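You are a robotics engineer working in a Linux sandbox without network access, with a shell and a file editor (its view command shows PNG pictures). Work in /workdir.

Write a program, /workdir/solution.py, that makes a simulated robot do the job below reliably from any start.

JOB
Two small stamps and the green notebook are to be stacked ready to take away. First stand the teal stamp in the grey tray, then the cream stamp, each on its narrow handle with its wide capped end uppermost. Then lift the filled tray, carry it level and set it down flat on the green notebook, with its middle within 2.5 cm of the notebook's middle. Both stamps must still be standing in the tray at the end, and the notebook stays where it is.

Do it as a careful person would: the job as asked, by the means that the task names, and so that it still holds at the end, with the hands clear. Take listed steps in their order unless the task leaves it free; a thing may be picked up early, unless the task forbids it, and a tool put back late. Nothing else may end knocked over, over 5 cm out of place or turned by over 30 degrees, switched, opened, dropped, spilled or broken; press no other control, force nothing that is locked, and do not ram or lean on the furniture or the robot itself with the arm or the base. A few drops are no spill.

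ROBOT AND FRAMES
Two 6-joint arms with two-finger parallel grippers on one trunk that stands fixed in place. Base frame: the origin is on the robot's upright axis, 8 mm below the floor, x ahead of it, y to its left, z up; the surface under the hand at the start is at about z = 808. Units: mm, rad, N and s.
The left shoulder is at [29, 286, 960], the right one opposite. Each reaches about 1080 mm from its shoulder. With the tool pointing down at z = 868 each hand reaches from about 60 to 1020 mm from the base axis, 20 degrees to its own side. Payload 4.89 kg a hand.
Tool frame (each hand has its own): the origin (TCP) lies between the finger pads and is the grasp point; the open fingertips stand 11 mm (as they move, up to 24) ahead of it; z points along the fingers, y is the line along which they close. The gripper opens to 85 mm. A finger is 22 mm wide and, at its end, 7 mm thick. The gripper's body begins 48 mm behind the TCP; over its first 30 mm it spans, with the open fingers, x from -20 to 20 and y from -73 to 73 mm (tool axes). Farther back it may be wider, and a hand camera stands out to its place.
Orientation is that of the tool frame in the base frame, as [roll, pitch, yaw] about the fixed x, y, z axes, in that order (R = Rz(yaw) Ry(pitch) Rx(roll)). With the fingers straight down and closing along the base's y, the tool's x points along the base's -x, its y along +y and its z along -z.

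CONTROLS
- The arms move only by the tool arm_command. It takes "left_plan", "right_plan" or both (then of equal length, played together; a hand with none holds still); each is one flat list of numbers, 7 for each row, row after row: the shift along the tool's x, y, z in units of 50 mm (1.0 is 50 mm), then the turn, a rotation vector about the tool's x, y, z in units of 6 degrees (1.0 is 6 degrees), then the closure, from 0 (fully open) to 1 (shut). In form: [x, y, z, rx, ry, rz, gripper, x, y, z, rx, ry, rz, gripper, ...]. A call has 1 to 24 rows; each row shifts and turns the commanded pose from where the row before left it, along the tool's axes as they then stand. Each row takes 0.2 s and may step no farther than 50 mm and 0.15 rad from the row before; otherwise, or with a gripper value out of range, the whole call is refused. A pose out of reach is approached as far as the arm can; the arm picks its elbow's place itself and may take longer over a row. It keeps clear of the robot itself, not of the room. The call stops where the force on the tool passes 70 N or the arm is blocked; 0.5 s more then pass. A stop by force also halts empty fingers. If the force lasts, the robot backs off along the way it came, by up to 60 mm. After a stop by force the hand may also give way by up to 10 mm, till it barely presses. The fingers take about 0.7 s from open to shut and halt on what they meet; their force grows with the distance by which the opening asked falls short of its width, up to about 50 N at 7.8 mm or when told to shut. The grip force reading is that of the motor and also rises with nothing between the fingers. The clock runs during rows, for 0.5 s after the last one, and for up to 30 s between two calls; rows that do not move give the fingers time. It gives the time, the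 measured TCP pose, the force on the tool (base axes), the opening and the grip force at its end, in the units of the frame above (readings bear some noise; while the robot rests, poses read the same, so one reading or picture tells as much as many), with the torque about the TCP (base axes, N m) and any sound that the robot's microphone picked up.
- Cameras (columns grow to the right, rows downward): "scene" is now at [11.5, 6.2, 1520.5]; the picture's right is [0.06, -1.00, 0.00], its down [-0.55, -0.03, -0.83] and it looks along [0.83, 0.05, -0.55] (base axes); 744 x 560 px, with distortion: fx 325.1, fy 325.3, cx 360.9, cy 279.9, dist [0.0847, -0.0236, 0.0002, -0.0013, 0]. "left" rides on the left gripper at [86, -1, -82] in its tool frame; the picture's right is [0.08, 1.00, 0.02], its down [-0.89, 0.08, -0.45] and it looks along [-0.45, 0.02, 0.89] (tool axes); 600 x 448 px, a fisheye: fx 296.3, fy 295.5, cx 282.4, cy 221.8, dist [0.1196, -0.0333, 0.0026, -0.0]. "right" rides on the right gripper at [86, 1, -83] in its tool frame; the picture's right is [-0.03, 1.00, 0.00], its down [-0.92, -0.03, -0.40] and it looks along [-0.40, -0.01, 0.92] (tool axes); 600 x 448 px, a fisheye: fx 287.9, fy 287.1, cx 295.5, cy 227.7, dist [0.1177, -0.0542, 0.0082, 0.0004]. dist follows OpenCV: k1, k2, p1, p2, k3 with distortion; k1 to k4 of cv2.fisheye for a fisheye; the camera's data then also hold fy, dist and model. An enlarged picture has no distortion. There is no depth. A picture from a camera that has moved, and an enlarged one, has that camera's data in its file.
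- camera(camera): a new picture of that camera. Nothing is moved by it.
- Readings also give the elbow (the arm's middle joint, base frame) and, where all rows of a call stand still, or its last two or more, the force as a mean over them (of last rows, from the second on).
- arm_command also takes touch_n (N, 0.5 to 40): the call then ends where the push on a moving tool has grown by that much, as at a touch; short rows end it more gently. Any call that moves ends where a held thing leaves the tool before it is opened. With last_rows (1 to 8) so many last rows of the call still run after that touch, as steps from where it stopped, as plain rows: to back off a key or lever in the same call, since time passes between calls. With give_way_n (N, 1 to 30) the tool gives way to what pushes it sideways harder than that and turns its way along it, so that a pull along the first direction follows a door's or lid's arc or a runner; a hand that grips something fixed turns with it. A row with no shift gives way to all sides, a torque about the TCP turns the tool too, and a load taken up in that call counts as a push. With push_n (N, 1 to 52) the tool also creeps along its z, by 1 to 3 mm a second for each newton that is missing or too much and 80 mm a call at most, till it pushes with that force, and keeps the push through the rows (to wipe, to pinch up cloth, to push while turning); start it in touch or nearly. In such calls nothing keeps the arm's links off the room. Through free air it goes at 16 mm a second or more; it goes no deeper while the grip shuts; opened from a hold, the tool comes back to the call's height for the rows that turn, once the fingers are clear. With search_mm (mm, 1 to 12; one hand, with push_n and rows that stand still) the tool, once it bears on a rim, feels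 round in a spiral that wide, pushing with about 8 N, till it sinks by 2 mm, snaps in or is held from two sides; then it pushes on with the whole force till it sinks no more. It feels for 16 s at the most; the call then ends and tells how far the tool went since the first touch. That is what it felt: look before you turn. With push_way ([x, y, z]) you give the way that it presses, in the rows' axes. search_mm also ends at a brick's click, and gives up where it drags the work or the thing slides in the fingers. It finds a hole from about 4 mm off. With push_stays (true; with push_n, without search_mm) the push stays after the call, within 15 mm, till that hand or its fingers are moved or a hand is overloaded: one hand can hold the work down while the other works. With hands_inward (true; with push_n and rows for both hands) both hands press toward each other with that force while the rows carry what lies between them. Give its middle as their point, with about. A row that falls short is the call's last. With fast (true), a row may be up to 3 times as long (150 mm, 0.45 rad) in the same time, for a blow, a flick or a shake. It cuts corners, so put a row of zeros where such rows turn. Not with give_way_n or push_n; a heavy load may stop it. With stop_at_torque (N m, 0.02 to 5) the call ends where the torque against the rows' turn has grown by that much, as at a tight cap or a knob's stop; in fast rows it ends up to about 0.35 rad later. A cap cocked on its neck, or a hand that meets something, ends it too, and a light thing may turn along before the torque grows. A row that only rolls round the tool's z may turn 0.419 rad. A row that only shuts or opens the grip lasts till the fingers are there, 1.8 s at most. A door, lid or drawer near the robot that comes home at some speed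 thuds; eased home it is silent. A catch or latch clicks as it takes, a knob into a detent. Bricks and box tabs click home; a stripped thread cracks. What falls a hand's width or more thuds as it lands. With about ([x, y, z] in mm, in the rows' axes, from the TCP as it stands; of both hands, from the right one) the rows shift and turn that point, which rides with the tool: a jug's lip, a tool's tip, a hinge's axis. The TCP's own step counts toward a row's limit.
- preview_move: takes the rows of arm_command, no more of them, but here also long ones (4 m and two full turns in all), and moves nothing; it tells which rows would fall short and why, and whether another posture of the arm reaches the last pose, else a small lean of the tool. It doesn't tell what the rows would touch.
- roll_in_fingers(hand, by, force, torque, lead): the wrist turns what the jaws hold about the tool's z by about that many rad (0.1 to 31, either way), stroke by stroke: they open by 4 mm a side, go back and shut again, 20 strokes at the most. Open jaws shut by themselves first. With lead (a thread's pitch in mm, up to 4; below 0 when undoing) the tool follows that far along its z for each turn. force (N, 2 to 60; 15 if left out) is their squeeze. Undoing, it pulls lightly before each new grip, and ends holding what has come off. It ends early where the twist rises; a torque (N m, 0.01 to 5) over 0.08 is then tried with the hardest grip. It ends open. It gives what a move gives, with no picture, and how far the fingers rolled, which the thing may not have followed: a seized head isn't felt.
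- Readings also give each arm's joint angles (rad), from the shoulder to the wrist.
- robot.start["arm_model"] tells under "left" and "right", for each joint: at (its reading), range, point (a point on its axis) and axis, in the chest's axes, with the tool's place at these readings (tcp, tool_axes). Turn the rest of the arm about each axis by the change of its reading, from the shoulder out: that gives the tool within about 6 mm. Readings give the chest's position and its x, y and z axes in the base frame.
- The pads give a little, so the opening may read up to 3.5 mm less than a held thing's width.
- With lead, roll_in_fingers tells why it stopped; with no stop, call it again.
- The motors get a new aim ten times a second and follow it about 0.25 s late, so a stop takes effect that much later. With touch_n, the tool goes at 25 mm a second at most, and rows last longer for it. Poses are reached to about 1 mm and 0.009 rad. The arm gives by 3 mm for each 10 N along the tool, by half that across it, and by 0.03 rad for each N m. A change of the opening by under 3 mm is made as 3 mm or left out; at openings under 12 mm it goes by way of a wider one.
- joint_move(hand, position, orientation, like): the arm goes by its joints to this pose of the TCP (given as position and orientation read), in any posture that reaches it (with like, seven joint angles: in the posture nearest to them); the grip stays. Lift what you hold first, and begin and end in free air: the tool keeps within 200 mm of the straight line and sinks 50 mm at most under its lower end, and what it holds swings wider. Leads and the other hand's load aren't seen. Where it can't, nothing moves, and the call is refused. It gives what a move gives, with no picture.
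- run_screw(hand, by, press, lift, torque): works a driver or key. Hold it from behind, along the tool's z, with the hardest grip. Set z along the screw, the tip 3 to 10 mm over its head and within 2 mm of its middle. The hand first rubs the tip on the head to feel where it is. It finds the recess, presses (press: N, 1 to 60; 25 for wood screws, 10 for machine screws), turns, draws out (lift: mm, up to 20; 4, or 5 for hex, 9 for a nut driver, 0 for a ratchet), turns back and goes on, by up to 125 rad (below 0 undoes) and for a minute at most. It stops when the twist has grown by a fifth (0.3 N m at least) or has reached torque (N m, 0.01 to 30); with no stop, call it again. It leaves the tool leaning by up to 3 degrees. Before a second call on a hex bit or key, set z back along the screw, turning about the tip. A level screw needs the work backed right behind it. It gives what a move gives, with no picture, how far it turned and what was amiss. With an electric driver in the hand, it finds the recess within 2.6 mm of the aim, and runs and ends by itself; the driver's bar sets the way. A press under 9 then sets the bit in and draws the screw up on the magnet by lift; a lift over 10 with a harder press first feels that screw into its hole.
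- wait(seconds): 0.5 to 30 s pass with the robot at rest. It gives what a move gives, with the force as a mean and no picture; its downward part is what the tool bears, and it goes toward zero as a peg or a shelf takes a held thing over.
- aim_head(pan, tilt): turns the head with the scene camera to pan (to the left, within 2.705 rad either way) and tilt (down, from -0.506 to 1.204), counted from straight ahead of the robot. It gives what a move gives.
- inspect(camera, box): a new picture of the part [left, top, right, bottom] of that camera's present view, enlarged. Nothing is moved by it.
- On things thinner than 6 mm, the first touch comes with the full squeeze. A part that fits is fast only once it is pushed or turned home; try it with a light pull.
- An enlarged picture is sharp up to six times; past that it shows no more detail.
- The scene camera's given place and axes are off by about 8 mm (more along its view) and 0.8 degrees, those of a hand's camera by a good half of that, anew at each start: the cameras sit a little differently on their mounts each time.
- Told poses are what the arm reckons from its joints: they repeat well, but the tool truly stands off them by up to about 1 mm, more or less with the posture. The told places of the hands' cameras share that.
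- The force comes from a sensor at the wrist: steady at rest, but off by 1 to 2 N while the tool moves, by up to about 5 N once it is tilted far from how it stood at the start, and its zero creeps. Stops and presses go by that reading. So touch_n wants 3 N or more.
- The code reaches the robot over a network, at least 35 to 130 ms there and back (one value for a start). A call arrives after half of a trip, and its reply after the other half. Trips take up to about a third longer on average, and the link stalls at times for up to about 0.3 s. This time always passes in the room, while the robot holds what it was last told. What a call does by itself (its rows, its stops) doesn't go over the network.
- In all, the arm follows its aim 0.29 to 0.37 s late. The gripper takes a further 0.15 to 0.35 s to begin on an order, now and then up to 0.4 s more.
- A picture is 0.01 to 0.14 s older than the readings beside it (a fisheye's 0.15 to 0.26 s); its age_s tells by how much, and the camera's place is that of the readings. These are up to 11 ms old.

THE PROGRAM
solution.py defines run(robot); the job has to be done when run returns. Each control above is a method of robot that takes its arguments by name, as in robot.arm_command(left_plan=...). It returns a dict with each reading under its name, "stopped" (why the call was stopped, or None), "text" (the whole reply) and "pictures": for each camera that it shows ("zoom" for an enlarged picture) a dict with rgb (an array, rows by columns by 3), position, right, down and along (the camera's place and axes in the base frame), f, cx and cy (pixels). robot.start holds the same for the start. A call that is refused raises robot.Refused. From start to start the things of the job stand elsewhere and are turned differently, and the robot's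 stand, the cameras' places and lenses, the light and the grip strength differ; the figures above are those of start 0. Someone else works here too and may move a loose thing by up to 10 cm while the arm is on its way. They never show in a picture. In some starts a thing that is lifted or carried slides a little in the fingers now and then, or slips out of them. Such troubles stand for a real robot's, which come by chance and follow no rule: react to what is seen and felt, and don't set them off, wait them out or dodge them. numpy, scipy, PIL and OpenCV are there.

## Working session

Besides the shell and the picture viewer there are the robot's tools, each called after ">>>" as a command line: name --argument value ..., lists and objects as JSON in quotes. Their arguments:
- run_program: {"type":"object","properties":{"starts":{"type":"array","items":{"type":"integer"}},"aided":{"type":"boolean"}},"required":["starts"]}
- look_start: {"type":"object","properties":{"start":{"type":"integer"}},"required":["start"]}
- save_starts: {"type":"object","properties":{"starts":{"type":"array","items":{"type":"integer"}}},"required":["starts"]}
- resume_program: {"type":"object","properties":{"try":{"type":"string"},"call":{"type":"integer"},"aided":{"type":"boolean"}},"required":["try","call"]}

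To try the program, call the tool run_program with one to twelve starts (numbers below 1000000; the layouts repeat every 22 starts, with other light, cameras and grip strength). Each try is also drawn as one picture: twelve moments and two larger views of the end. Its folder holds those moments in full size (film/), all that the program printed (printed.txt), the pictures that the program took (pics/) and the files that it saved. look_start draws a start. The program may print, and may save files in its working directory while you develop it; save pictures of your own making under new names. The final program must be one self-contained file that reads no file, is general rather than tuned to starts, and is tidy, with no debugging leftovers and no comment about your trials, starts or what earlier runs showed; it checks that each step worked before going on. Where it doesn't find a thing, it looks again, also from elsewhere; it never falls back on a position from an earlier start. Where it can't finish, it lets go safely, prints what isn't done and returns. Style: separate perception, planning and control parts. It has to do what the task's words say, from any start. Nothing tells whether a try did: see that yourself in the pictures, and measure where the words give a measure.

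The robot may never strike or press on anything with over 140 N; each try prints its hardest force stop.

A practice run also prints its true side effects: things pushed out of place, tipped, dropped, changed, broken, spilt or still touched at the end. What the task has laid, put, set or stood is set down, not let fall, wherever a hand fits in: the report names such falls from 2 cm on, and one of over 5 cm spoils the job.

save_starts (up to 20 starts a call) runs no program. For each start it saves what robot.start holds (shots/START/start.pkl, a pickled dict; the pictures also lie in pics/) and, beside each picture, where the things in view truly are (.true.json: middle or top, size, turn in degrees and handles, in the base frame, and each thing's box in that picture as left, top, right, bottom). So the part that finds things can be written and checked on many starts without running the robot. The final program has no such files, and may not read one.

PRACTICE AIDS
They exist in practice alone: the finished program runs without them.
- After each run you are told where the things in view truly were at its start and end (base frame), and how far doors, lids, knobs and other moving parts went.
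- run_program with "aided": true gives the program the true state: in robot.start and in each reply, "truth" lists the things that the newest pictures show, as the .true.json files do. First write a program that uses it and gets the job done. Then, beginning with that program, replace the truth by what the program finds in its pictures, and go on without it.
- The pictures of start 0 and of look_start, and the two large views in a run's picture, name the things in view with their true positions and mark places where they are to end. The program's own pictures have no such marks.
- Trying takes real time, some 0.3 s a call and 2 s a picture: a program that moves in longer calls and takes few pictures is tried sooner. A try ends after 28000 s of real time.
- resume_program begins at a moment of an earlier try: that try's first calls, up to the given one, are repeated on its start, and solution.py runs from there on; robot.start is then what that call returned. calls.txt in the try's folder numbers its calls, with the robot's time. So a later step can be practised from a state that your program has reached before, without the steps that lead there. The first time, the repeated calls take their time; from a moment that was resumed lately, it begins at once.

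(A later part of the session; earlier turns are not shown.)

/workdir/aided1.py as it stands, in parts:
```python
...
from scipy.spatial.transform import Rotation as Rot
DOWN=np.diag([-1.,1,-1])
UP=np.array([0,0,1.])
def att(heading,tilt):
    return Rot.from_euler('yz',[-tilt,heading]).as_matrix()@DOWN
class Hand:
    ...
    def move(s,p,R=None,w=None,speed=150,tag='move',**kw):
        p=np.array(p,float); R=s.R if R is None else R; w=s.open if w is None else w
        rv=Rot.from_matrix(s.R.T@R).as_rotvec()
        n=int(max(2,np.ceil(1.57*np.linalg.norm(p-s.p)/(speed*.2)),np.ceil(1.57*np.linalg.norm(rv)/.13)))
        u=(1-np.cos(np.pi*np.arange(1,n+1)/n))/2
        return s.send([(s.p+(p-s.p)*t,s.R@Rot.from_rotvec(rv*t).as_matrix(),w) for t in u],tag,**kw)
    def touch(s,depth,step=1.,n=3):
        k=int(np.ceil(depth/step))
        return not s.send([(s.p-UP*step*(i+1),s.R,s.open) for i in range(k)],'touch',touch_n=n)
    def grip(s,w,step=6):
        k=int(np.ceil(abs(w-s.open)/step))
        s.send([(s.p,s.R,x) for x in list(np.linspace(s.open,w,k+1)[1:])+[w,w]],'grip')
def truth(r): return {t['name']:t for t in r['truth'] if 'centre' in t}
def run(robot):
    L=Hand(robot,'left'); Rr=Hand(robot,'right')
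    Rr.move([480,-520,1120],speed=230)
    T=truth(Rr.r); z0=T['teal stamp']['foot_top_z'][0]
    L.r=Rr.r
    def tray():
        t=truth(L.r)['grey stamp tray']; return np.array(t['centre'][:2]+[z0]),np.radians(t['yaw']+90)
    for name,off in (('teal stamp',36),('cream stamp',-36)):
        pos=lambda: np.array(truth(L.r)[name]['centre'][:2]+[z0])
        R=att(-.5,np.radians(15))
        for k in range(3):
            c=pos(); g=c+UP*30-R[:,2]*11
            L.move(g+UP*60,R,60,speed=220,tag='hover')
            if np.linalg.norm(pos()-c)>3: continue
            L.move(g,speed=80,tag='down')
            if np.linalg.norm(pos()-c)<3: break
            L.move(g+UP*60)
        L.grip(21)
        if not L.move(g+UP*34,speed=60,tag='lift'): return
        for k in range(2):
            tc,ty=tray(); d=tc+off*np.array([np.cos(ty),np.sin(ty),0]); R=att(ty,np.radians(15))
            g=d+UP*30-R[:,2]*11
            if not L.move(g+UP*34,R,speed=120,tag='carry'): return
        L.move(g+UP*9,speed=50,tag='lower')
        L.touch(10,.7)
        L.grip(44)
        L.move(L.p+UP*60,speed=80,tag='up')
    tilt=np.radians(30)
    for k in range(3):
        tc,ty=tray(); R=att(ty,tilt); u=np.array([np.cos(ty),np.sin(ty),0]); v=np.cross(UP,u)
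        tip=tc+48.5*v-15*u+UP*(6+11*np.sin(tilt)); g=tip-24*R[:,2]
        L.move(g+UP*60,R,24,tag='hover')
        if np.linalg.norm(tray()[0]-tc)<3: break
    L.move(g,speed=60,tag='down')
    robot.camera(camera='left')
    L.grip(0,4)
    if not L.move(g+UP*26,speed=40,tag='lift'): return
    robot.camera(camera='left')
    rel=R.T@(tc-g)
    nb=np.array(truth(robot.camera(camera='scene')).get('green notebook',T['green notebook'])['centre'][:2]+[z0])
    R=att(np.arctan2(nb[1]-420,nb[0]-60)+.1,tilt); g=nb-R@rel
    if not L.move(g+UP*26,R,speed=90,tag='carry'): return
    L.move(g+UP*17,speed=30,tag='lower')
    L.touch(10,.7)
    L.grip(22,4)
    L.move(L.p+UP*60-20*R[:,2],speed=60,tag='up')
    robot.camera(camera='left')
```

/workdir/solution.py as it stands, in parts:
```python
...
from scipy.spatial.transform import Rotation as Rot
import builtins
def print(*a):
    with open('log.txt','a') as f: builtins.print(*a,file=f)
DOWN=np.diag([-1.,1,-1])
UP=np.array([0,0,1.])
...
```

```bash
cd /workdir && cat > colstat.py <<'E'
import pickle, json, numpy as np, cv2, glob
def proj(p,X):
    d=np.asarray(X,float)-p['position']; x,y,z=d@p['right'],d@p['down'],d@p['along']
    if p.get('model')=='fisheye':
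        r=np.hypot(x,y); t=np.arctan2(r,z); k=p['dist']; td=t*(1+k[0]*t**2+k[1]*t**4+k[2]*t**6+k[3]*t**8)
        return np.stack([p['cx']+p['f']*td*x/r,p['cy']+p['fy']*td*y/r],-1)
    a,b=x/z,y/z; k=p['dist']; r2=a*a+b*b; s=1+k[0]*r2+k[1]*r2*r2
    return np.stack([p['cx']+p['f']*a*s,p['cy']+p['fy']*b*s],-1)
rows=[]
for s in sorted(int(x.split('/')[1]) for x in glob.glob('shots/*')):
    d=pickle.load(open(f'shots/{s}/start.pkl','rb'))
    for c in ['left','right']:
        T={t['name']:t for t in json.load(open(f'shots/{s}/pics/000_{c}.true.json'))['things'] if 'centre' in t}
        p=d['pictures'][c]; im=p['rgb'].astype(float); o={}
        def col(X,r):
            g=np.stack(np.meshgrid(np.linspace(-r,r,9),np.linspace(-r,r,9),[0]),-1).reshape(-1,3)+X
            u=np.round(proj(p,g)).astype(int); ok=(u[:,0]>=0)&(u[:,0]<600)&(u[:,1]>=0)&(u[:,1]<448)
            if ok.sum()<20: return np.full(3,np.nan)
            return np.median(im[u[ok,1],u[ok,0]],0)
        for k,n,dz,r in (('teal','teal stamp cap',5,4),('cream','cream stamp cap',5,4),('tray','grey stamp tray',0,20),('nb','green notebook',6,50)):
            o[k]=col(np.array(T[n]['centre'])+[0,0,dz],r)
        o['wood']=col(np.array(T['cream stamp']['centre'])+[0,0,-16],60)
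        rows.append((s,c,o))
pickle.dump(rows,open('my/cols.pkl','wb'))
W=np.full((700,1500,3),255,np.uint8)
C={'teal':(0,170,170),'cream':(220,150,0),'tray':(90,90,90),'nb':(0,150,0),'wood':(160,40,0)}
ch=lambda v: np.log((v[[0,2]]+8)/(v[1]+8))
for k,off in ((0,0),(1,750)):
    P=lambda a:(int(off+400+a[0]*330),int(120-a[1]*230))
    for t in np.arange(-2.5,1.1,.25):
        cv2.line(W,P((-1.1,t)),P((1,t)),(220,220,220)); cv2.putText(W,f'{t:.2f}',P((-1.2,t)),0,.35,(0,0,0))
        if t>-1.1: cv2.line(W,P((t,-2.5)),P((t,.5)),(220,220,220)); cv2.putText(W,f'{t:.2f}',P((t,.45)),0,.35,(0,0,0))
    for s,c,o in rows:
        for n,v in o.items():
            a=ch(v)-(ch(o['tray']) if k else 0)
            if np.isfinite(a).all() and v.max()>42: cv2.circle(W,P(a),3,C[n],-1)
cv2.imwrite('my/m.png',W[...,::-1])
for n in C:
    v=np.array([o[n] for s,c,o in rows]); print(n,np.nanpercentile(v[:,1],[0,5,50,95,100]))
E
python3 colstat.py
```

```text
teal [ 69.  117.7 155.  190.1 211. ]
cream [ 52.    73.7  132.   163.95 176.  ]
tray [ 26.  112.8 144.  177.2 203. ]
nb [19.  20.  63.  83.1 89. ]
wood [35.  44.2 61.  82.2 96. ]
```

View /workdir/my/m.png

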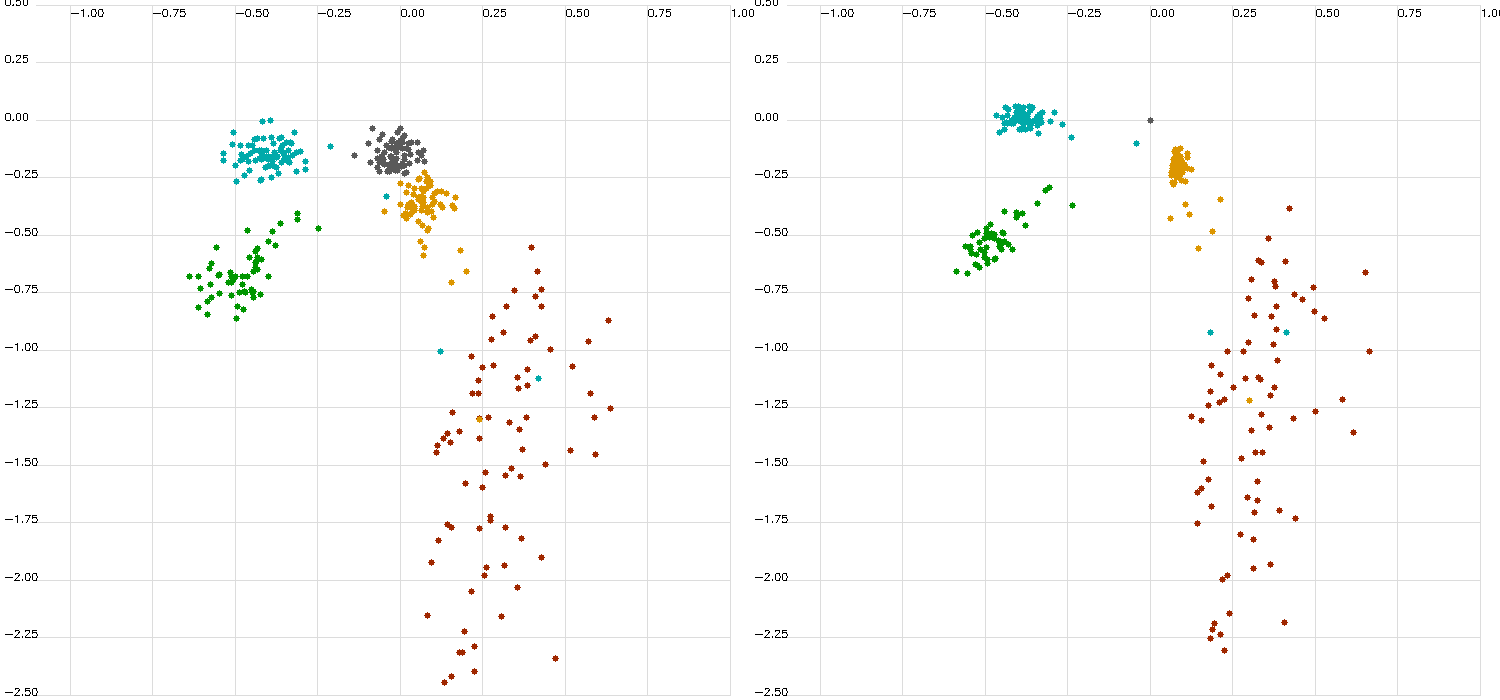

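```bash
cd /workdir && python3 - <<'E'
s=open('/workdir/aided1.py').read()
s=s.replace("DOWN=np.diag","import builtins\ndef print(*a):\n    with open('log.txt','a') as f: builtins.print(*a,file=f)\nDOWN=np.diag")
s=s[:s.index('def run(')]+'''
def run(robot):
    data=[]
    try: run2(robot,data)
    finally: pickle.dump(data,open('data.pkl','wb'))
def run2(robot,data):
    L=Hand(robot,'left'); Rr=Hand(robot,'right')
    rng=np.random.default_rng(int(robot.start['pictures']['left']['f']*10))
    def snap(tag,cam='left'):
        r=robot.camera(camera=cam); p=dict(r['pictures'][cam]); p['rgb']=cv2.imencode('.png',p['rgb'])[1]
        data.append(dict(tag=tag,cam=cam,pic=p,truth=truth(r),reading={k:v for k,v in L.r.items() if k not in('pictures','truth','text')})); return truth(r)
    Rr.move([400,-400,1200],speed=230); L.r=Rr.r
    L.move([400,400,1200],speed=230)
    robot.aim_head(pan=0,tilt=.75)
    T=snap('park','scene'); snap('park'); snap('park','right')
    z0=T['teal stamp']['foot_top_z'][0]
    def pos(n): return np.array({**T,**truth(L.r)}[n]['centre'][:2]+[z0])
    def view(c,dist,head,tilt,side=0):
        az=np.arctan2(c[1]-420,c[0]-60)
        R=att(az+head,tilt); return c-R@(dist*np.array([-np.sin(.14),0,np.cos(.14)])+[80,side,-80]),R
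    def pair(tag,c,dist):
        tilt=.2 if np.hypot(c[0]-60,c[1]-420)<860 else .55
        for sd in(-50,50):
            L.move(*view(c,dist,0,tilt,sd),speed=230); snap(tag)
    c=np.array([650,100,z0])
    for h,t,d in((0,0,380),(1.,.35,330),(0,.55,330),(-.9,.35,330),(0,-.25,260)):
        L.move(*view(c,d,h,t),speed=230); snap('cal')
    def tray():
        t={**T,**truth(L.r)}['grey stamp tray']; return np.array(t['centre'][:2]+[z0]),np.radians(t['yaw']+90)
    pair('nb',pos('green notebook'),300)
    pair('tray',tray()[0],220)
    for name,off in (('teal stamp',36),('cream stamp',-36)):
        c=pos(name); pair(name,c,190)
        R=att(-.6,np.radians(15)); g=c+UP*30-R[:,2]*11
        L.move(g+UP*40,R,60,speed=220); snap('hover '+name)
        L.move(g,speed=80); snap('down '+name)
        L.grip(20,14)
        L.move(g+UP*34,speed=60,tag='lift')
        tc,ty=tray(); d=tc+off*np.array([np.cos(ty),np.sin(ty),0]); R=att(ty,np.radians(15))
        g=d+UP*30-R[:,2]*11
        L.move(g+UP*34,R,speed=120,tag='carry'); snap('over '+name)
        L.touch(34,1.5)
        L.grip(44,12)
        L.move(L.p+UP*60,speed=80,tag='up')
    pair('filled',tray()[0],220)
    tilt=np.radians(30)
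    tc,ty=tray(); R=att(ty,tilt); u=np.array([np.cos(ty),np.sin(ty),0]); v=np.cross(UP,u)
    tip=tc+48.5*v+4*u+UP*(6+11*np.sin(tilt)); g=tip-24*R[:,2]
    L.move(g+UP*60,R,24,tag='hover')
    L.move(g+UP*3,speed=60,tag='down'); L.touch(10,1); L.move(L.p+UP*1.5); g=L.p
    L.grip(0,12); snap('pinch')
    L.move(g+UP*30,speed=40,tag='lift'); snap('held')
    rel=R.T@(tc-g)
    nb=pos('green notebook'); nb=nb+(tc-nb)*rng.uniform(.1,.6)
    R=att(np.arctan2(nb[1]-420,nb[0]-60)+.1,tilt); g=nb-R@rel
    L.move(g+UP*30,R,speed=90,tag='carry'); snap('held')
    L.grip(12,30)
    L.move(L.p+UP*70,speed=60,tag='up')
    pair('dropped',tray()[0],220)
    L.move([560,0,1000],att(-.3,0),30,speed=230)
    Rr.move([430,-260,1150],att(1.2,.7),speed=230); snap('hand','right')
'''
open('/workdir/solution.py','w').write(s); open('/workdir/collect.py','w').write(s)
import pickle,numpy as np
rows=pickle.load(open('/workdir/my/cols.pkl','rb'))
ch=lambda v: np.log((v[[0,2]]+8)/(v[1]+8))
print(sorted([(round(float((ch(o['wood'])-ch(o['tray']))[1]),2),s,int(o['cream'][1])) for s,c,o in rows if c=='left']))
E
```

```text
Traceback (most recent call last):
  File "<stdin>", line 69, in <module>
ValueError: cannot convert float NaN to integer
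```

>>> run_program --starts '[3,6,20,4,8,11,12,10]' --aided true

```text
start 3: the program ran to its end; ended at 119 s after 77 calls; force stops 0; side effects: none; picture: runs/007_start3/film.png
truly, at the start (base frame, mm): teal stamp middle [666.0, -43.0, 817.0], turned -83.0 degrees; grey stamp tray top [731.0, 171.0, 805.0], turned -70.0 degrees; cream stamp middle [683.0, -154.0, 817.0], turned -94.0 degrees; grey stamp tray middle [731.0, 171.0, 812.0], turned -70.0 degrees; green notebook middle [1050.0, 72.0, 807.0], turned -21.0 degrees; cream stamp cap middle [683.0, -154.0, 831.0], turned -94.0 degrees; teal stamp cap middle [666.0, -43.0, 831.0], turned -83.0 degrees; stamped sheet middle [886.0, -214.0, 801.0], its own corners [[787.0, -109.0, 803.0], [785.0, -321.0, 801.0], [990.0, -321.0, 804.0], [987.0, -106.0, 801.0]], 100% lying open
truly, at the end (base frame, mm): teal stamp middle [931.0, 112.0, 821.0], turned -61.0 degrees; grey stamp tray top [897.0, 122.0, 805.0], turned -103.0 degrees; cream stamp middle [860.0, 128.0, 821.0], turned -73.0 degrees; grey stamp tray middle [897.0, 122.0, 812.0], turned -103.0 degrees; green notebook middle [1050.0, 72.0, 807.0], turned -21.0 degrees; cream stamp cap middle [860.0, 128.0, 835.0], turned -73.0 degrees; teal stamp cap middle [931.0, 112.0, 835.0], turned -61.0 degrees; stamped sheet middle [886.0, -214.0, 801.0], its own corners [[787.0, -109.0, 803.0], [785.0, -321.0, 801.0], [990.0, -321.0, 804.0], [987.0, -106.0, 801.0]], 100% lying open
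truly, parts that move: red ink pad lid turns from 0 (shut) to 178 (open) degrees: -0 at the start, -0 to -0 on the way, -0 at the end; violet ink pad lid turns from 0 (shut) to 178 (open) degrees: -0 at the start, -0 to -0 on the way, -0 at the end

start 6: the program ran to its end; ended at 126 s after 77 calls; force stops 0; side effects: none; picture: runs/007_start6/film.png
truly, at the start (base frame, mm): teal stamp middle [633.0, -18.0, 809.0], turned -92.0 degrees; grey stamp tray top [766.0, 220.0, 797.0], turned -69.0 degrees; cream stamp middle [629.0, -125.0, 809.0], turned -103.0 degrees; grey stamp tray middle [766.0, 220.0, 804.0], turned -69.0 degrees; green notebook middle [987.0, 163.0, 800.0], turned 3.0 degrees; cream stamp cap middle [629.0, -125.0, 823.0], turned -103.0 degrees; teal stamp cap middle [633.0, -18.0, 823.0], turned -92.0 degrees; blank white sheet middle [776.0, 496.0, 794.0], its own corners [[688.0, 590.0, 796.0], [717.0, 382.0, 797.0], [864.0, 403.0, 793.0], [834.0, 610.0, 793.0]], 100% lying open; red ink pad lid middle [935.0, 466.0, 805.0], turned to -0.0 degrees (shut 0.0, open 178.0); red ink pad middle [936.0, 465.0, 798.0], turned -79.0 degrees; stamped sheet middle [853.0, -173.0, 794.0], its own corners [[748.0, -74.0, 796.0], [757.0, -286.0, 793.0], [962.0, -274.0, 797.0], [947.0, -60.0, 793.0]], 100% lying open
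truly, at the end (base frame, mm): teal stamp middle [992.0, 169.0, 826.0], turned -67.0 degrees; grey stamp tray top [956.0, 172.0, 810.0], turned -100.0 degrees; cream stamp middle [919.0, 179.0, 826.0], turned -80.0 degrees; grey stamp tray middle [956.0, 172.0, 817.0], turned -100.0 degrees; green notebook middle [987.0, 163.0, 800.0], turned 3.0 degrees; stamped sheet middle [853.0, -173.0, 794.0], its own corners [[748.0, -74.0, 796.0], [757.0, -286.0, 793.0], [962.0, -274.0, 797.0], [947.0, -60.0, 793.0]], 100% lying open; cream stamp cap middle [919.0, 179.0, 840.0], turned -80.0 degrees
truly, parts that move: red ink pad lid turns from 0 (shut) to 178 (open) degrees: -0 at the start, -0 to -0 on the way, -0 at the end; violet ink pad lid turns from 0 (shut) to 178 (open) degrees: -0 at the start, -0 to -0 on the way, -0 at the end

start 20: the program ran to its end; ended at 110 s after 77 calls; force stops 0; side effects: none; picture: runs/007_start20/film.png
truly, at the start (base frame, mm): teal stamp middle [604.0, -49.0, 823.0], turned -80.0 degrees; grey stamp tray top [514.0, 107.0, 811.0], turned -98.0 degrees; cream stamp middle [624.0, -155.0, 823.0], turned -105.0 degrees; grey stamp tray middle [514.0, 107.0, 818.0], turned -98.0 degrees; green notebook middle [839.0, 6.0, 814.0], turned 28.0 degrees; cream stamp cap middle [624.0, -155.0, 837.0], turned -105.0 degrees; teal stamp cap middle [604.0, -49.0, 837.0], turned -80.0 degrees; violet ink pad lid middle [733.0, -418.0, 819.0], turned to -0.0 degrees (shut 0.0, open 178.0); blank white sheet middle [809.0, 437.0, 808.0], its own corners [[731.0, 538.0, 810.0], [740.0, 329.0, 811.0], [888.0, 335.0, 808.0], [878.0, 545.0, 808.0]], 100% lying open; violet ink pad middle [733.0, -419.0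, 812.0], turned -108.0 degrees; stamped sheet middle [823.0, -237.0, 808.0], its own corners [[728.0, -128.0, 810.0], [718.0, -340.0, 808.0], [923.0, -347.0, 811.0], [928.0, -133.0, 808.0]], 100% lying open
truly, at the end (base frame, mm): teal stamp middle [563.0, 66.0, 827.0], turned -65.0 degrees; grey stamp tray top [529.0, 107.0, 811.0], turned -99.0 degrees; cream stamp middle [491.0, 75.0, 827.0], turned -84.0 degrees; grey stamp tray middle [529.0, 107.0, 818.0], turned -99.0 degrees; green notebook middle [839.0, 6.0, 814.0], turned 28.0 degrees; teal stamp cap middle [563.0, 66.0, 841.0], turned -65.0 degrees; cream stamp cap middle [491.0, 75.0, 841.0], turned -84.0 degrees; stamped sheet middle [823.0, -237.0, 808.0], its own corners [[728.0, -128.0, 810.0], [718.0, -340.0, 808.0], [923.0, -347.0, 811.0], [928.0, -133.0, 808.0]], 100% lying open
truly, parts that move: violet ink pad lid turns from 0 (shut) to 178 (open) degrees: -0 at the start, -0 to -0 on the way, -0 at the end; red ink pad lid turns from 0 (shut) to 178 (open) degrees: -0 at the start, -0 to -0 on the way, -0 at the end

start 4: the program ran to its end; ended at 112 s after 77 calls; force stops 0; side effects: stamp teal tipped; stamp tray doesn't lie flat; picture: runs/007_start4/film.png
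truly, at the start (base frame, mm): teal stamp middle [649.0, -6.0, 813.0], turned -84.0 degrees; grey stamp tray top [650.0, 100.0, 801.0], turned -95.0 degrees; cream stamp middle [673.0, -121.0, 813.0], turned -70.0 degrees; grey stamp tray middle [650.0, 100.0, 808.0], turned -95.0 degrees; green notebook middle [893.0, 89.0, 803.0], turned -13.0 degrees; cream stamp cap middle [673.0, -121.0, 827.0], turned -70.0 degrees; teal stamp cap middle [649.0, -6.0, 827.0], turned -84.0 degrees
truly, at the end (base frame, mm): teal stamp middle [788.0, 97.0, 822.0], turned -122.0 degrees; grey stamp tray top [810.0, 93.0, 813.0], turned -108.0 degrees; grey stamp tray middle [809.0, 93.0, 820.0], turned -108.0 degrees; green notebook middle [893.0, 89.0, 803.0], turned -13.0 degrees; cream stamp cap middle [744.0, 107.0, 833.0], turned -46.0 degrees; teal stamp cap middle [775.0, 101.0, 821.0], turned -122.0 degrees; stamped sheet middle [893.0, -156.0, 797.0], its own corners [[786.0, -60.0, 799.0], [801.0, -272.0, 797.0], [1005.0, -255.0, 800.0], [984.0, -41.0, 797.0]], 100% lying open
truly, parts that move: violet ink pad lid turns from 0 (shut) to 178 (open) degrees: -0 at the start, -0 to -0 on the way, -0 at the end

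start 8: the program ran to its end; ended at 114 s after 77 calls; force stops 0; side effects: none; picture: runs/007_start8/film.png
truly, at the start (base frame, mm): teal stamp middle [647.0, -80.0, 818.0], turned -74.0 degrees; grey stamp tray top [584.0, 69.0, 806.0], turned -95.0 degrees; cream stamp middle [664.0, -189.0, 818.0], turned -89.0 degrees; grey stamp tray middle [584.0, 69.0, 813.0], turned -95.0 degrees; green notebook middle [787.0, 43.0, 809.0], turned 94.0 degrees; cream stamp cap middle [664.0, -189.0, 832.0], turned -89.0 degrees; teal stamp cap middle [647.0, -80.0, 832.0], turned -74.0 degrees; violet ink pad lid middle [814.0, -493.0, 814.0], turned to -0.0 degrees (shut 0.0, open 178.0); violet ink pad middle [814.0, -494.0, 808.0], turned -96.0 degrees
truly, at the end (base frame, mm): teal stamp middle [724.0, 41.0, 835.0], turned -64.0 degrees; grey stamp tray top [692.0, 58.0, 819.0], turned -114.0 degrees; cream stamp middle [658.0, 73.0, 835.0], turned -79.0 degrees; grey stamp tray middle [692.0, 58.0, 826.0], turned -114.0 degrees; green notebook middle [787.0, 43.0, 809.0], turned 94.0 degrees; cream stamp cap middle [658.0, 73.0, 849.0], turned -79.0 degrees; teal stamp cap middle [724.0, 41.0, 849.0], turned -64.0 degrees
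truly, parts that move: violet ink pad lid turns from 0 (shut) to 178 (open) degrees: -0 at the start, -0 to -0 on the way, -0 at the end; red ink pad lid turns from 0 (shut) to 178 (open) degrees: -0 at the start, -0 to -0 on the way, -0 at the end

start 11: the program ran to its end; ended at 129 s after 79 calls; force stops 0; side effects: none; picture: runs/007_start11/film.png
truly, at the start (base frame, mm): teal stamp middle [627.0, 2.0, 819.0], turned -88.0 degrees; grey stamp tray top [849.0, 298.0, 807.0], turned -68.0 degrees; cream stamp middle [633.0, -108.0, 819.0], turned -85.0 degrees; grey stamp tray middle [849.0, 298.0, 814.0], turned -68.0 degrees; green notebook middle [884.0, 118.0, 810.0], turned -164.0 degrees; cream stamp cap middle [633.0, -108.0, 833.0], turned -85.0 degrees; teal stamp cap middle [627.0, 2.0, 833.0], turned -88.0 degrees; stamped sheet middle [853.0, -155.0, 804.0], its own corners [[747.0, -57.0, 806.0], [759.0, -269.0, 804.0], [963.0, -255.0, 807.0], [946.0, -41.0, 804.0]], 100% lying open
truly, at the end (base frame, mm): teal stamp middle [908.0, 177.0, 836.0], turned -65.0 degrees; grey stamp tray top [872.0, 184.0, 820.0], turned -100.0 degrees; cream stamp middle [834.0, 193.0, 836.0], turned -62.0 degrees; grey stamp tray middle [872.0, 184.0, 827.0], turned -100.0 degrees; green notebook middle [884.0, 118.0, 810.0], turned -164.0 degrees; cream stamp cap middle [834.0, 193.0, 850.0], turned -62.0 degrees; stamped sheet middle [853.0, -155.0, 804.0], its own corners [[747.0, -57.0, 806.0], [759.0, -269.0, 804.0], [963.0, -255.0, 807.0], [946.0, -41.0, 804.0]], 100% lying open; teal stamp cap middle [908.0, 177.0, 850.0], turned -65.0 degrees
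truly, parts that move: red ink pad lid turns from 0 (shut) to 178 (open) degrees: -0 at the start, -0 to -0 on the way, -0 at the end; desk lamp switch slides from 0 (shut) to 2 (open) mm: -0 at the start, -0 to -0 on the way, -0 at the end; violet ink pad lid turns from 0 (shut) to 178 (open) degrees: -0 at the start, -0 to -0 on the way, -0 at the end

start 12: the program ran to its end; ended at 114 s after 77 calls; force stops 0; side effects: none; picture: runs/007_start12/film.png
truly, at the start (base frame, mm): teal stamp middle [609.0, -46.0, 815.0], turned -77.0 degrees; grey stamp tray top [600.0, 116.0, 803.0], turned -102.0 degrees; cream stamp middle [609.0, -156.0, 815.0], turned -98.0 degrees; grey stamp tray middle [600.0, 116.0, 810.0], turned -102.0 degrees; green notebook middle [871.0, 34.0, 806.0], turned 122.0 degrees; cream stamp cap middle [609.0, -156.0, 829.0], turned -98.0 degrees; teal stamp cap middle [609.0, -46.0, 829.0], turned -77.0 degrees; blank white sheet middle [805.0, 460.0, 800.0], its own corners [[725.0, 560.0, 802.0], [737.0, 351.0, 803.0], [885.0, 359.0, 800.0], [873.0, 569.0, 800.0]], 100% lying open; violet ink pad lid middle [763.0, -419.0, 811.0], turned to -0.0 degrees (shut 0.0, open 178.0); stamped sheet middle [825.0, -214.0, 800.0], its own corners [[729.0, -106.0, 802.0], [721.0, -318.0, 800.0], [926.0, -324.0, 803.0], [928.0, -109.0, 800.0]], 100% lying open; violet ink pad middle [763.0, -420.0, 805.0], turned -101.0 degrees
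truly, at the end (base frame, mm): teal stamp middle [839.0, 44.0, 832.0], turned -63.0 degrees; grey stamp tray top [805.0, 55.0, 816.0], turned -110.0 degrees; cream stamp middle [772.0, 69.0, 832.0], turned -85.0 degrees; grey stamp tray middle [805.0, 55.0, 823.0], turned -110.0 degrees; green notebook middle [871.0, 34.0, 806.0], turned 122.0 degrees; cream stamp cap middle [772.0, 69.0, 846.0], turned -85.0 degrees; teal stamp cap middle [839.0, 44.0, 846.0], turned -63.0 degrees; stamped sheet middle [825.0, -214.0, 800.0], its own corners [[729.0, -106.0, 802.0], [721.0, -318.0, 800.0], [926.0, -324.0, 803.0], [928.0, -109.0, 800.0]], 100% lying open
truly, parts that move: violet ink pad lid turns from 0 (shut) to 178 (open) degrees: -0 at the start, -0 to -0 on the way, -0 at the end; red ink pad lid turns from 0 (shut) to 178 (open) degrees: -0 at the start, -0 to -0 on the way, -0 at the end

start 10: the program ran to its end; ended at 121 s after 78 calls; force stops 0; side effects: none; picture: runs/007_start10/film.png
truly, at the start (base frame, mm): teal stamp middle [656.0, 10.0, 806.0], turned -90.0 degrees; grey stamp tray top [603.0, 240.0, 794.0], turned -100.0 degrees; cream stamp middle [653.0, -92.0, 806.0], turned -95.0 degrees; grey stamp tray middle [603.0, 240.0, 801.0], turned -100.0 degrees; green notebook middle [994.0, 208.0, 797.0], turned 126.0 degrees; cream stamp cap middle [653.0, -92.0, 820.0], turned -95.0 degrees; teal stamp cap middle [656.0, 10.0, 820.0], turned -90.0 degrees; stamped sheet middle [873.0, -166.0, 790.0], its own corners [[774.0, -61.0, 793.0], [772.0, -274.0, 790.0], [976.0, -273.0, 794.0], [973.0, -58.0, 790.0]], 100% lying open; blank white sheet middle [834.0, 506.0, 790.0], its own corners [[751.0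, 605.0, 793.0], [769.0, 396.0, 794.0], [916.0, 408.0, 790.0], [899.0, 617.0, 790.0]], 100% lying open; violet ink pad lid middle [814.0, -413.0, 802.0], turned to -0.0 degrees (shut 0.0, open 178.0); violet ink pad middle [815.0, -414.0, 795.0], turned -43.0 degrees
truly, at the end (base frame, mm): teal stamp middle [982.0, 209.0, 823.0], turned -63.0 degrees; grey stamp tray top [947.0, 213.0, 807.0], turned -97.0 degrees; cream stamp middle [910.0, 219.0, 823.0], turned -68.0 degrees; grey stamp tray middle [947.0, 213.0, 814.0], turned -97.0 degrees; green notebook middle [994.0, 208.0, 797.0], turned 126.0 degrees; stamped sheet middle [873.0, -166.0, 790.0], its own corners [[774.0, -61.0, 793.0], [772.0, -274.0, 790.0], [976.0, -273.0, 794.0], [973.0, -58.0, 790.0]], 100% lying open; cream stamp cap middle [910.0, 219.0, 837.0], turned -68.0 degrees
truly, parts that move: violet ink pad lid turns from 0 (shut) to 178 (open) degrees: -0 at the start, -0 to -0 on the way, -0 at the end; red ink pad lid turns from 0 (shut) to 178 (open) degrees: -0 at the start, -0 to -0 on the way, -0 at the end
```

```bash
cd /workdir && grep -n -B14 -A5 "lift" runs/007_start20/log.txt | tail -22 | sed -e 's/ T \[.*\] w / w /' -e 's/| green.*//' | cut -c1-210; cat > dev.py <<'E'
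import pickle, cv2, numpy as np, glob
def load(run):
    D=pickle.load(open(f'{run}/data.pkl','rb'))
    for d in D: d['pic']['rgb']=cv2.imdecode(d['pic']['rgb'],1)
    return D
def mont(ims,cols,out='my/m.png',scale=1):
    h=max(i.shape[0] for i in ims); w=max(i.shape[1] for i in ims); M=np.zeros((-(-len(ims)//cols)*h,cols*w,3),np.uint8)
    for k,i in enumerate(ims):
        if i.ndim==2: i=np.dstack([i]*3)
        M[k//cols*h:k//cols*h+i.shape[0],k%cols*w:k%cols*w+i.shape[1]]=i
    cv2.imwrite(out,cv2.resize(M,None,fx=scale,fy=scale,interpolation=cv2.INTER_AREA)[...,::-1])
def label(im,t):
    im=im.copy(); cv2.putText(im,t,(4,18),0,.6,(255,255,255),2); return im
E
python3 -c "
from dev import *
D=load('runs/007_start4'); mont([label(cv2.resize(d['pic']['rgb'],(600,448)),d['tag']) for d in D],6,scale=.53)"
```

```text
35-         teal  [550.0, 102.0, 827.0] y-54.0 t0 | cream [624.0, -155.0, 857.0] y-105.0 t0 | grey  [514.0, 107.0, 818.0] y-98.0 t0 
36- 69.9 carry    [475.1, 112.6, 881.2] err [-0.4  0.2 -0.4] [0.002 0.003 0.002] F [0.2, 0.5, 0.4] w 25.5 gf 32.9  
37-         teal  [550.0, 102.0, 827.0] y-54.0 t0 | cream [479.0, 112.0, 858.0] y-79.0 t0 | grey  [514.0, 107.0, 818.0] y-98.0 t0 
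38- 75.2 touch    [475.0, 112.4, 850.6] err [-0.5 -0.   3.5] [0.002 0.003 0.002] F [0.0, 0.9, 1.2] w 25.5 gf 33.1 stopped in row 23 (left hand): the force on the tool changed by as much as was asked; the comman
39-         teal  [550.0, 102.0, 827.0] y-54.0 t0 | cream [478.0, 112.0, 827.0] y-79.0 t0 | grey  [514.0, 107.0, 818.0] y-98.0 t0 
40- 77.3 grip     [475.0, 112.4, 850.6] err [0. 0. 0.] [0. 0. 0.] F [-0.1, 0.9, 0.3] w 44.5 gf 0.0  
41- 79.1 up       [474.2, 112.7, 910.5] err [-0.8  0.3 -0.1] [0. 0. 0.] F [-0.2, 1.2, -0.1] w 44.5 gf 0.0  
42- 80.9 move     [558.9, 137.1, 952.8] err [-0.7  0.8  0.9] [-0.004 -0.001 -0.002] F [-0.5, 0.7, 0.7] w 44.5 gf 0.0  
43- 82.5 move     [501.9, 54.3, 951.9] err [-1.   0.3  0. ] [-0.005 -0.001 -0.005] F [-0.5, 1.1, 0.9] w 44.5 gf 0.2  
44- 84.6 hover    [511.7, 156.4, 899.5] err [-1.1  0.3  0.2] [-0.003 -0.001 -0.008] F [0.6, 1.3, 0.5] w 24.3 gf 0.0  
45- 86.8 down     [511.7, 156.8, 842.2] err [-1.1  0.7 -0.1] [-0.003 -0.    -0.006] F [0.5, 1.3, 0.5] w 24.3 gf 0.0  
46- 88.9 touch    [512.3, 156.8, 837.6] err [-0.5  0.7  5.3] [-0.003 -0.    -0.006] F [0.6, 1.3, 1.0] w 24.3 gf 0.0 stopped in row 8 (left hand): the force on the tool changed by as much as was asked; the comma
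47-         teal  [551.0, 102.0, 827.0] y-54.0 t0 | cream [478.0, 112.0, 827.0] y-79.0 t0 | grey  [515.0, 107.0, 818.0] y-98.0 t0 
48- 89.9 move     [512.0, 156.6, 838.6] err [-0.3 -0.2 -0.5] [0. 0. 0.] F [0.5, 0.7, 0.5] w 24.3 gf 0.1  
49- 92.0 grip     [512.0, 156.6, 838.6] err [-0.3 -0.2 -0.5] [0. 0. 0.] F [0.6, 1.0, 0.2] w 2.7 gf 51.4  
50-         teal  [551.0, 102.0, 827.0] y-53.0 t0 | cream [479.0, 112.0, 827.0] y-79.0 t0 | grey  [515.0, 107.0, 818.0] y-98.0 t0 
51: 93.9 lift     [512.2, 156.6, 868.8] err [-0.1 -0.2 -0.3] [-0.002  0.     0.   ] F [0.4, 1.1, -0.1] w 2.7 gf 51.9  
52-         teal  [551.0, 103.0, 858.0] y-53.0 t0 | cream [479.0, 112.0, 858.0] y-79.0 t0 | grey  [515.0, 107.0, 849.0] y-98.0 t0 
53- 95.6 carry    [545.5, 146.6, 869.5] err [-231.1   69.2    0.4] [-0.119  0.004 -0.201] F [0.3, 1.2, 0.2] w 0.0 gf 43.0 stopped in row 6 (left hand): the held thing left the tool; the commanded pose is now th
54-         teal  [563.0, 66.0, 827.0] y-65.0 t0 | cream [491.0, 75.0, 827.0] y-84.0 t0 | grey  [529.0, 107.0, 818.0] y-99.0 t0 
55- 97.3 grip     [545.5, 146.5, 869.4] err [ 0.  -0.1 -0.1] [0. 0. 0.] F [0.1, 0.7, 0.2] w 12.2 gf 0.0  
56- 99.9 up       [546.2, 146.6, 939.7] err [0.7 0.  0.2] [0. 0. 0.] F [0.5, 1.1, 0.3] w 12.2 gf 0.0  
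```

View /workdir/my/m.png

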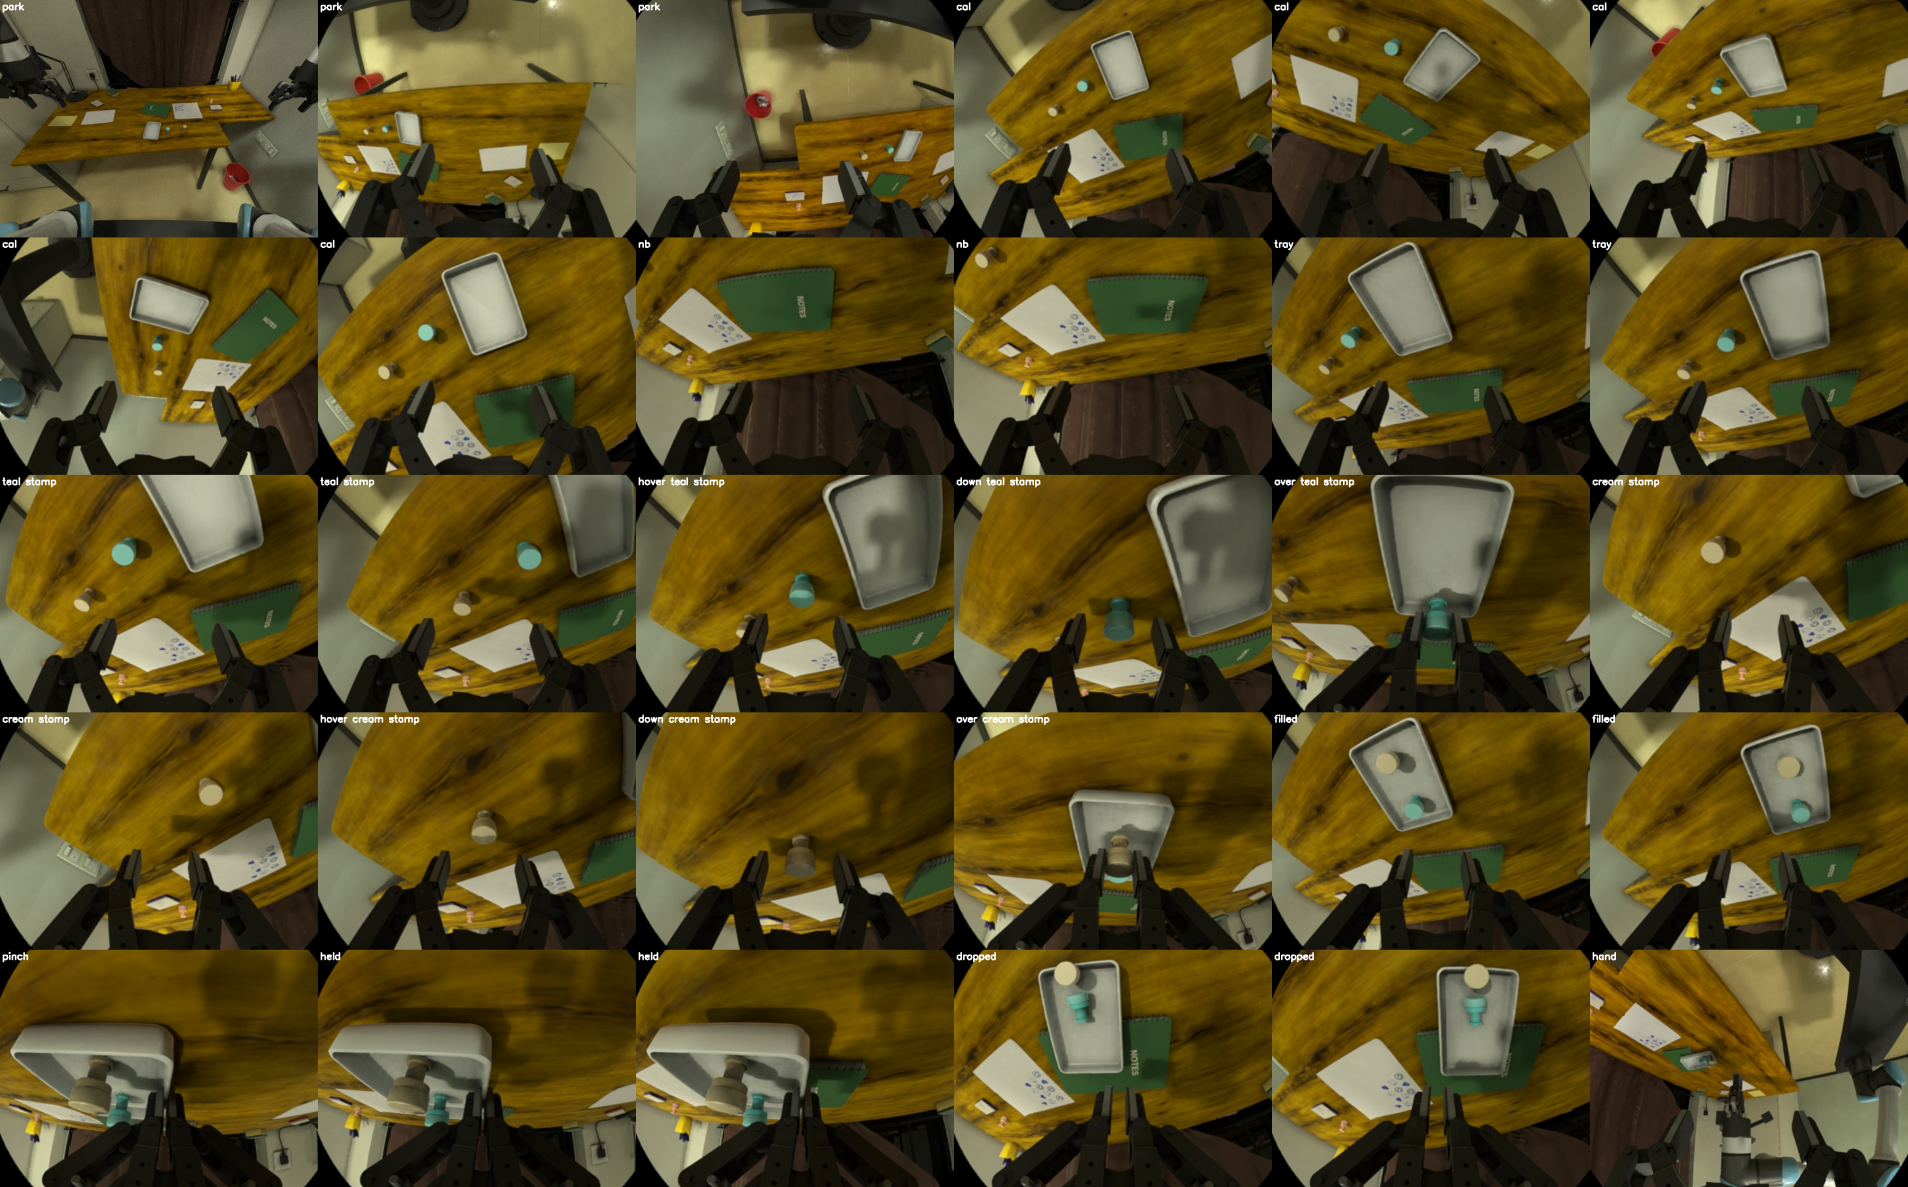

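```bash
cd /workdir && python3 - <<'E'
from dev import *
from colstat import proj
ims=[]
for s in (3,6,20,12,8):
    D=load(f'runs/007_start{s}')
    for tag in ('cream stamp','hover cream stamp','filled','held'):
        d=[x for x in D if x['tag']==tag][0]; p=d['pic']; u=proj(p,np.array(d['truth']['cream stamp']['centre'])).astype(int)
        im=cv2.getRectSubPix(p['rgb'],(150,150),(float(u[0]),float(u[1])))
        f=cv2.GaussianBlur(im.astype(np.float32),(0,0),1)+3; c=f/f.sum(2,keepdims=True)
        ims+=[im,np.clip(128+(c-1/3)*1100,0,255).astype(np.uint8)]
mont(ims,8,scale=1.4)
D=load('runs/007_start8'); cv2.imwrite('my/m2.png',cv2.resize(D[-1]['pic']['rgb'][210:448,170:420,::-1],None,fx=2.5,fy=2.5,interpolation=cv2.INTER_CUBIC))
E
```

```text
teal [ 69.  117.7 155.  190.1 211. ]
cream [ 52.    73.7  132.   163.95 176.  ]
tray [ 26.  112.8 144.  177.2 203. ]
nb [19.  20.  63.  83.1 89. ]
wood [35.  44.2 61.  82.2 96. ]
```

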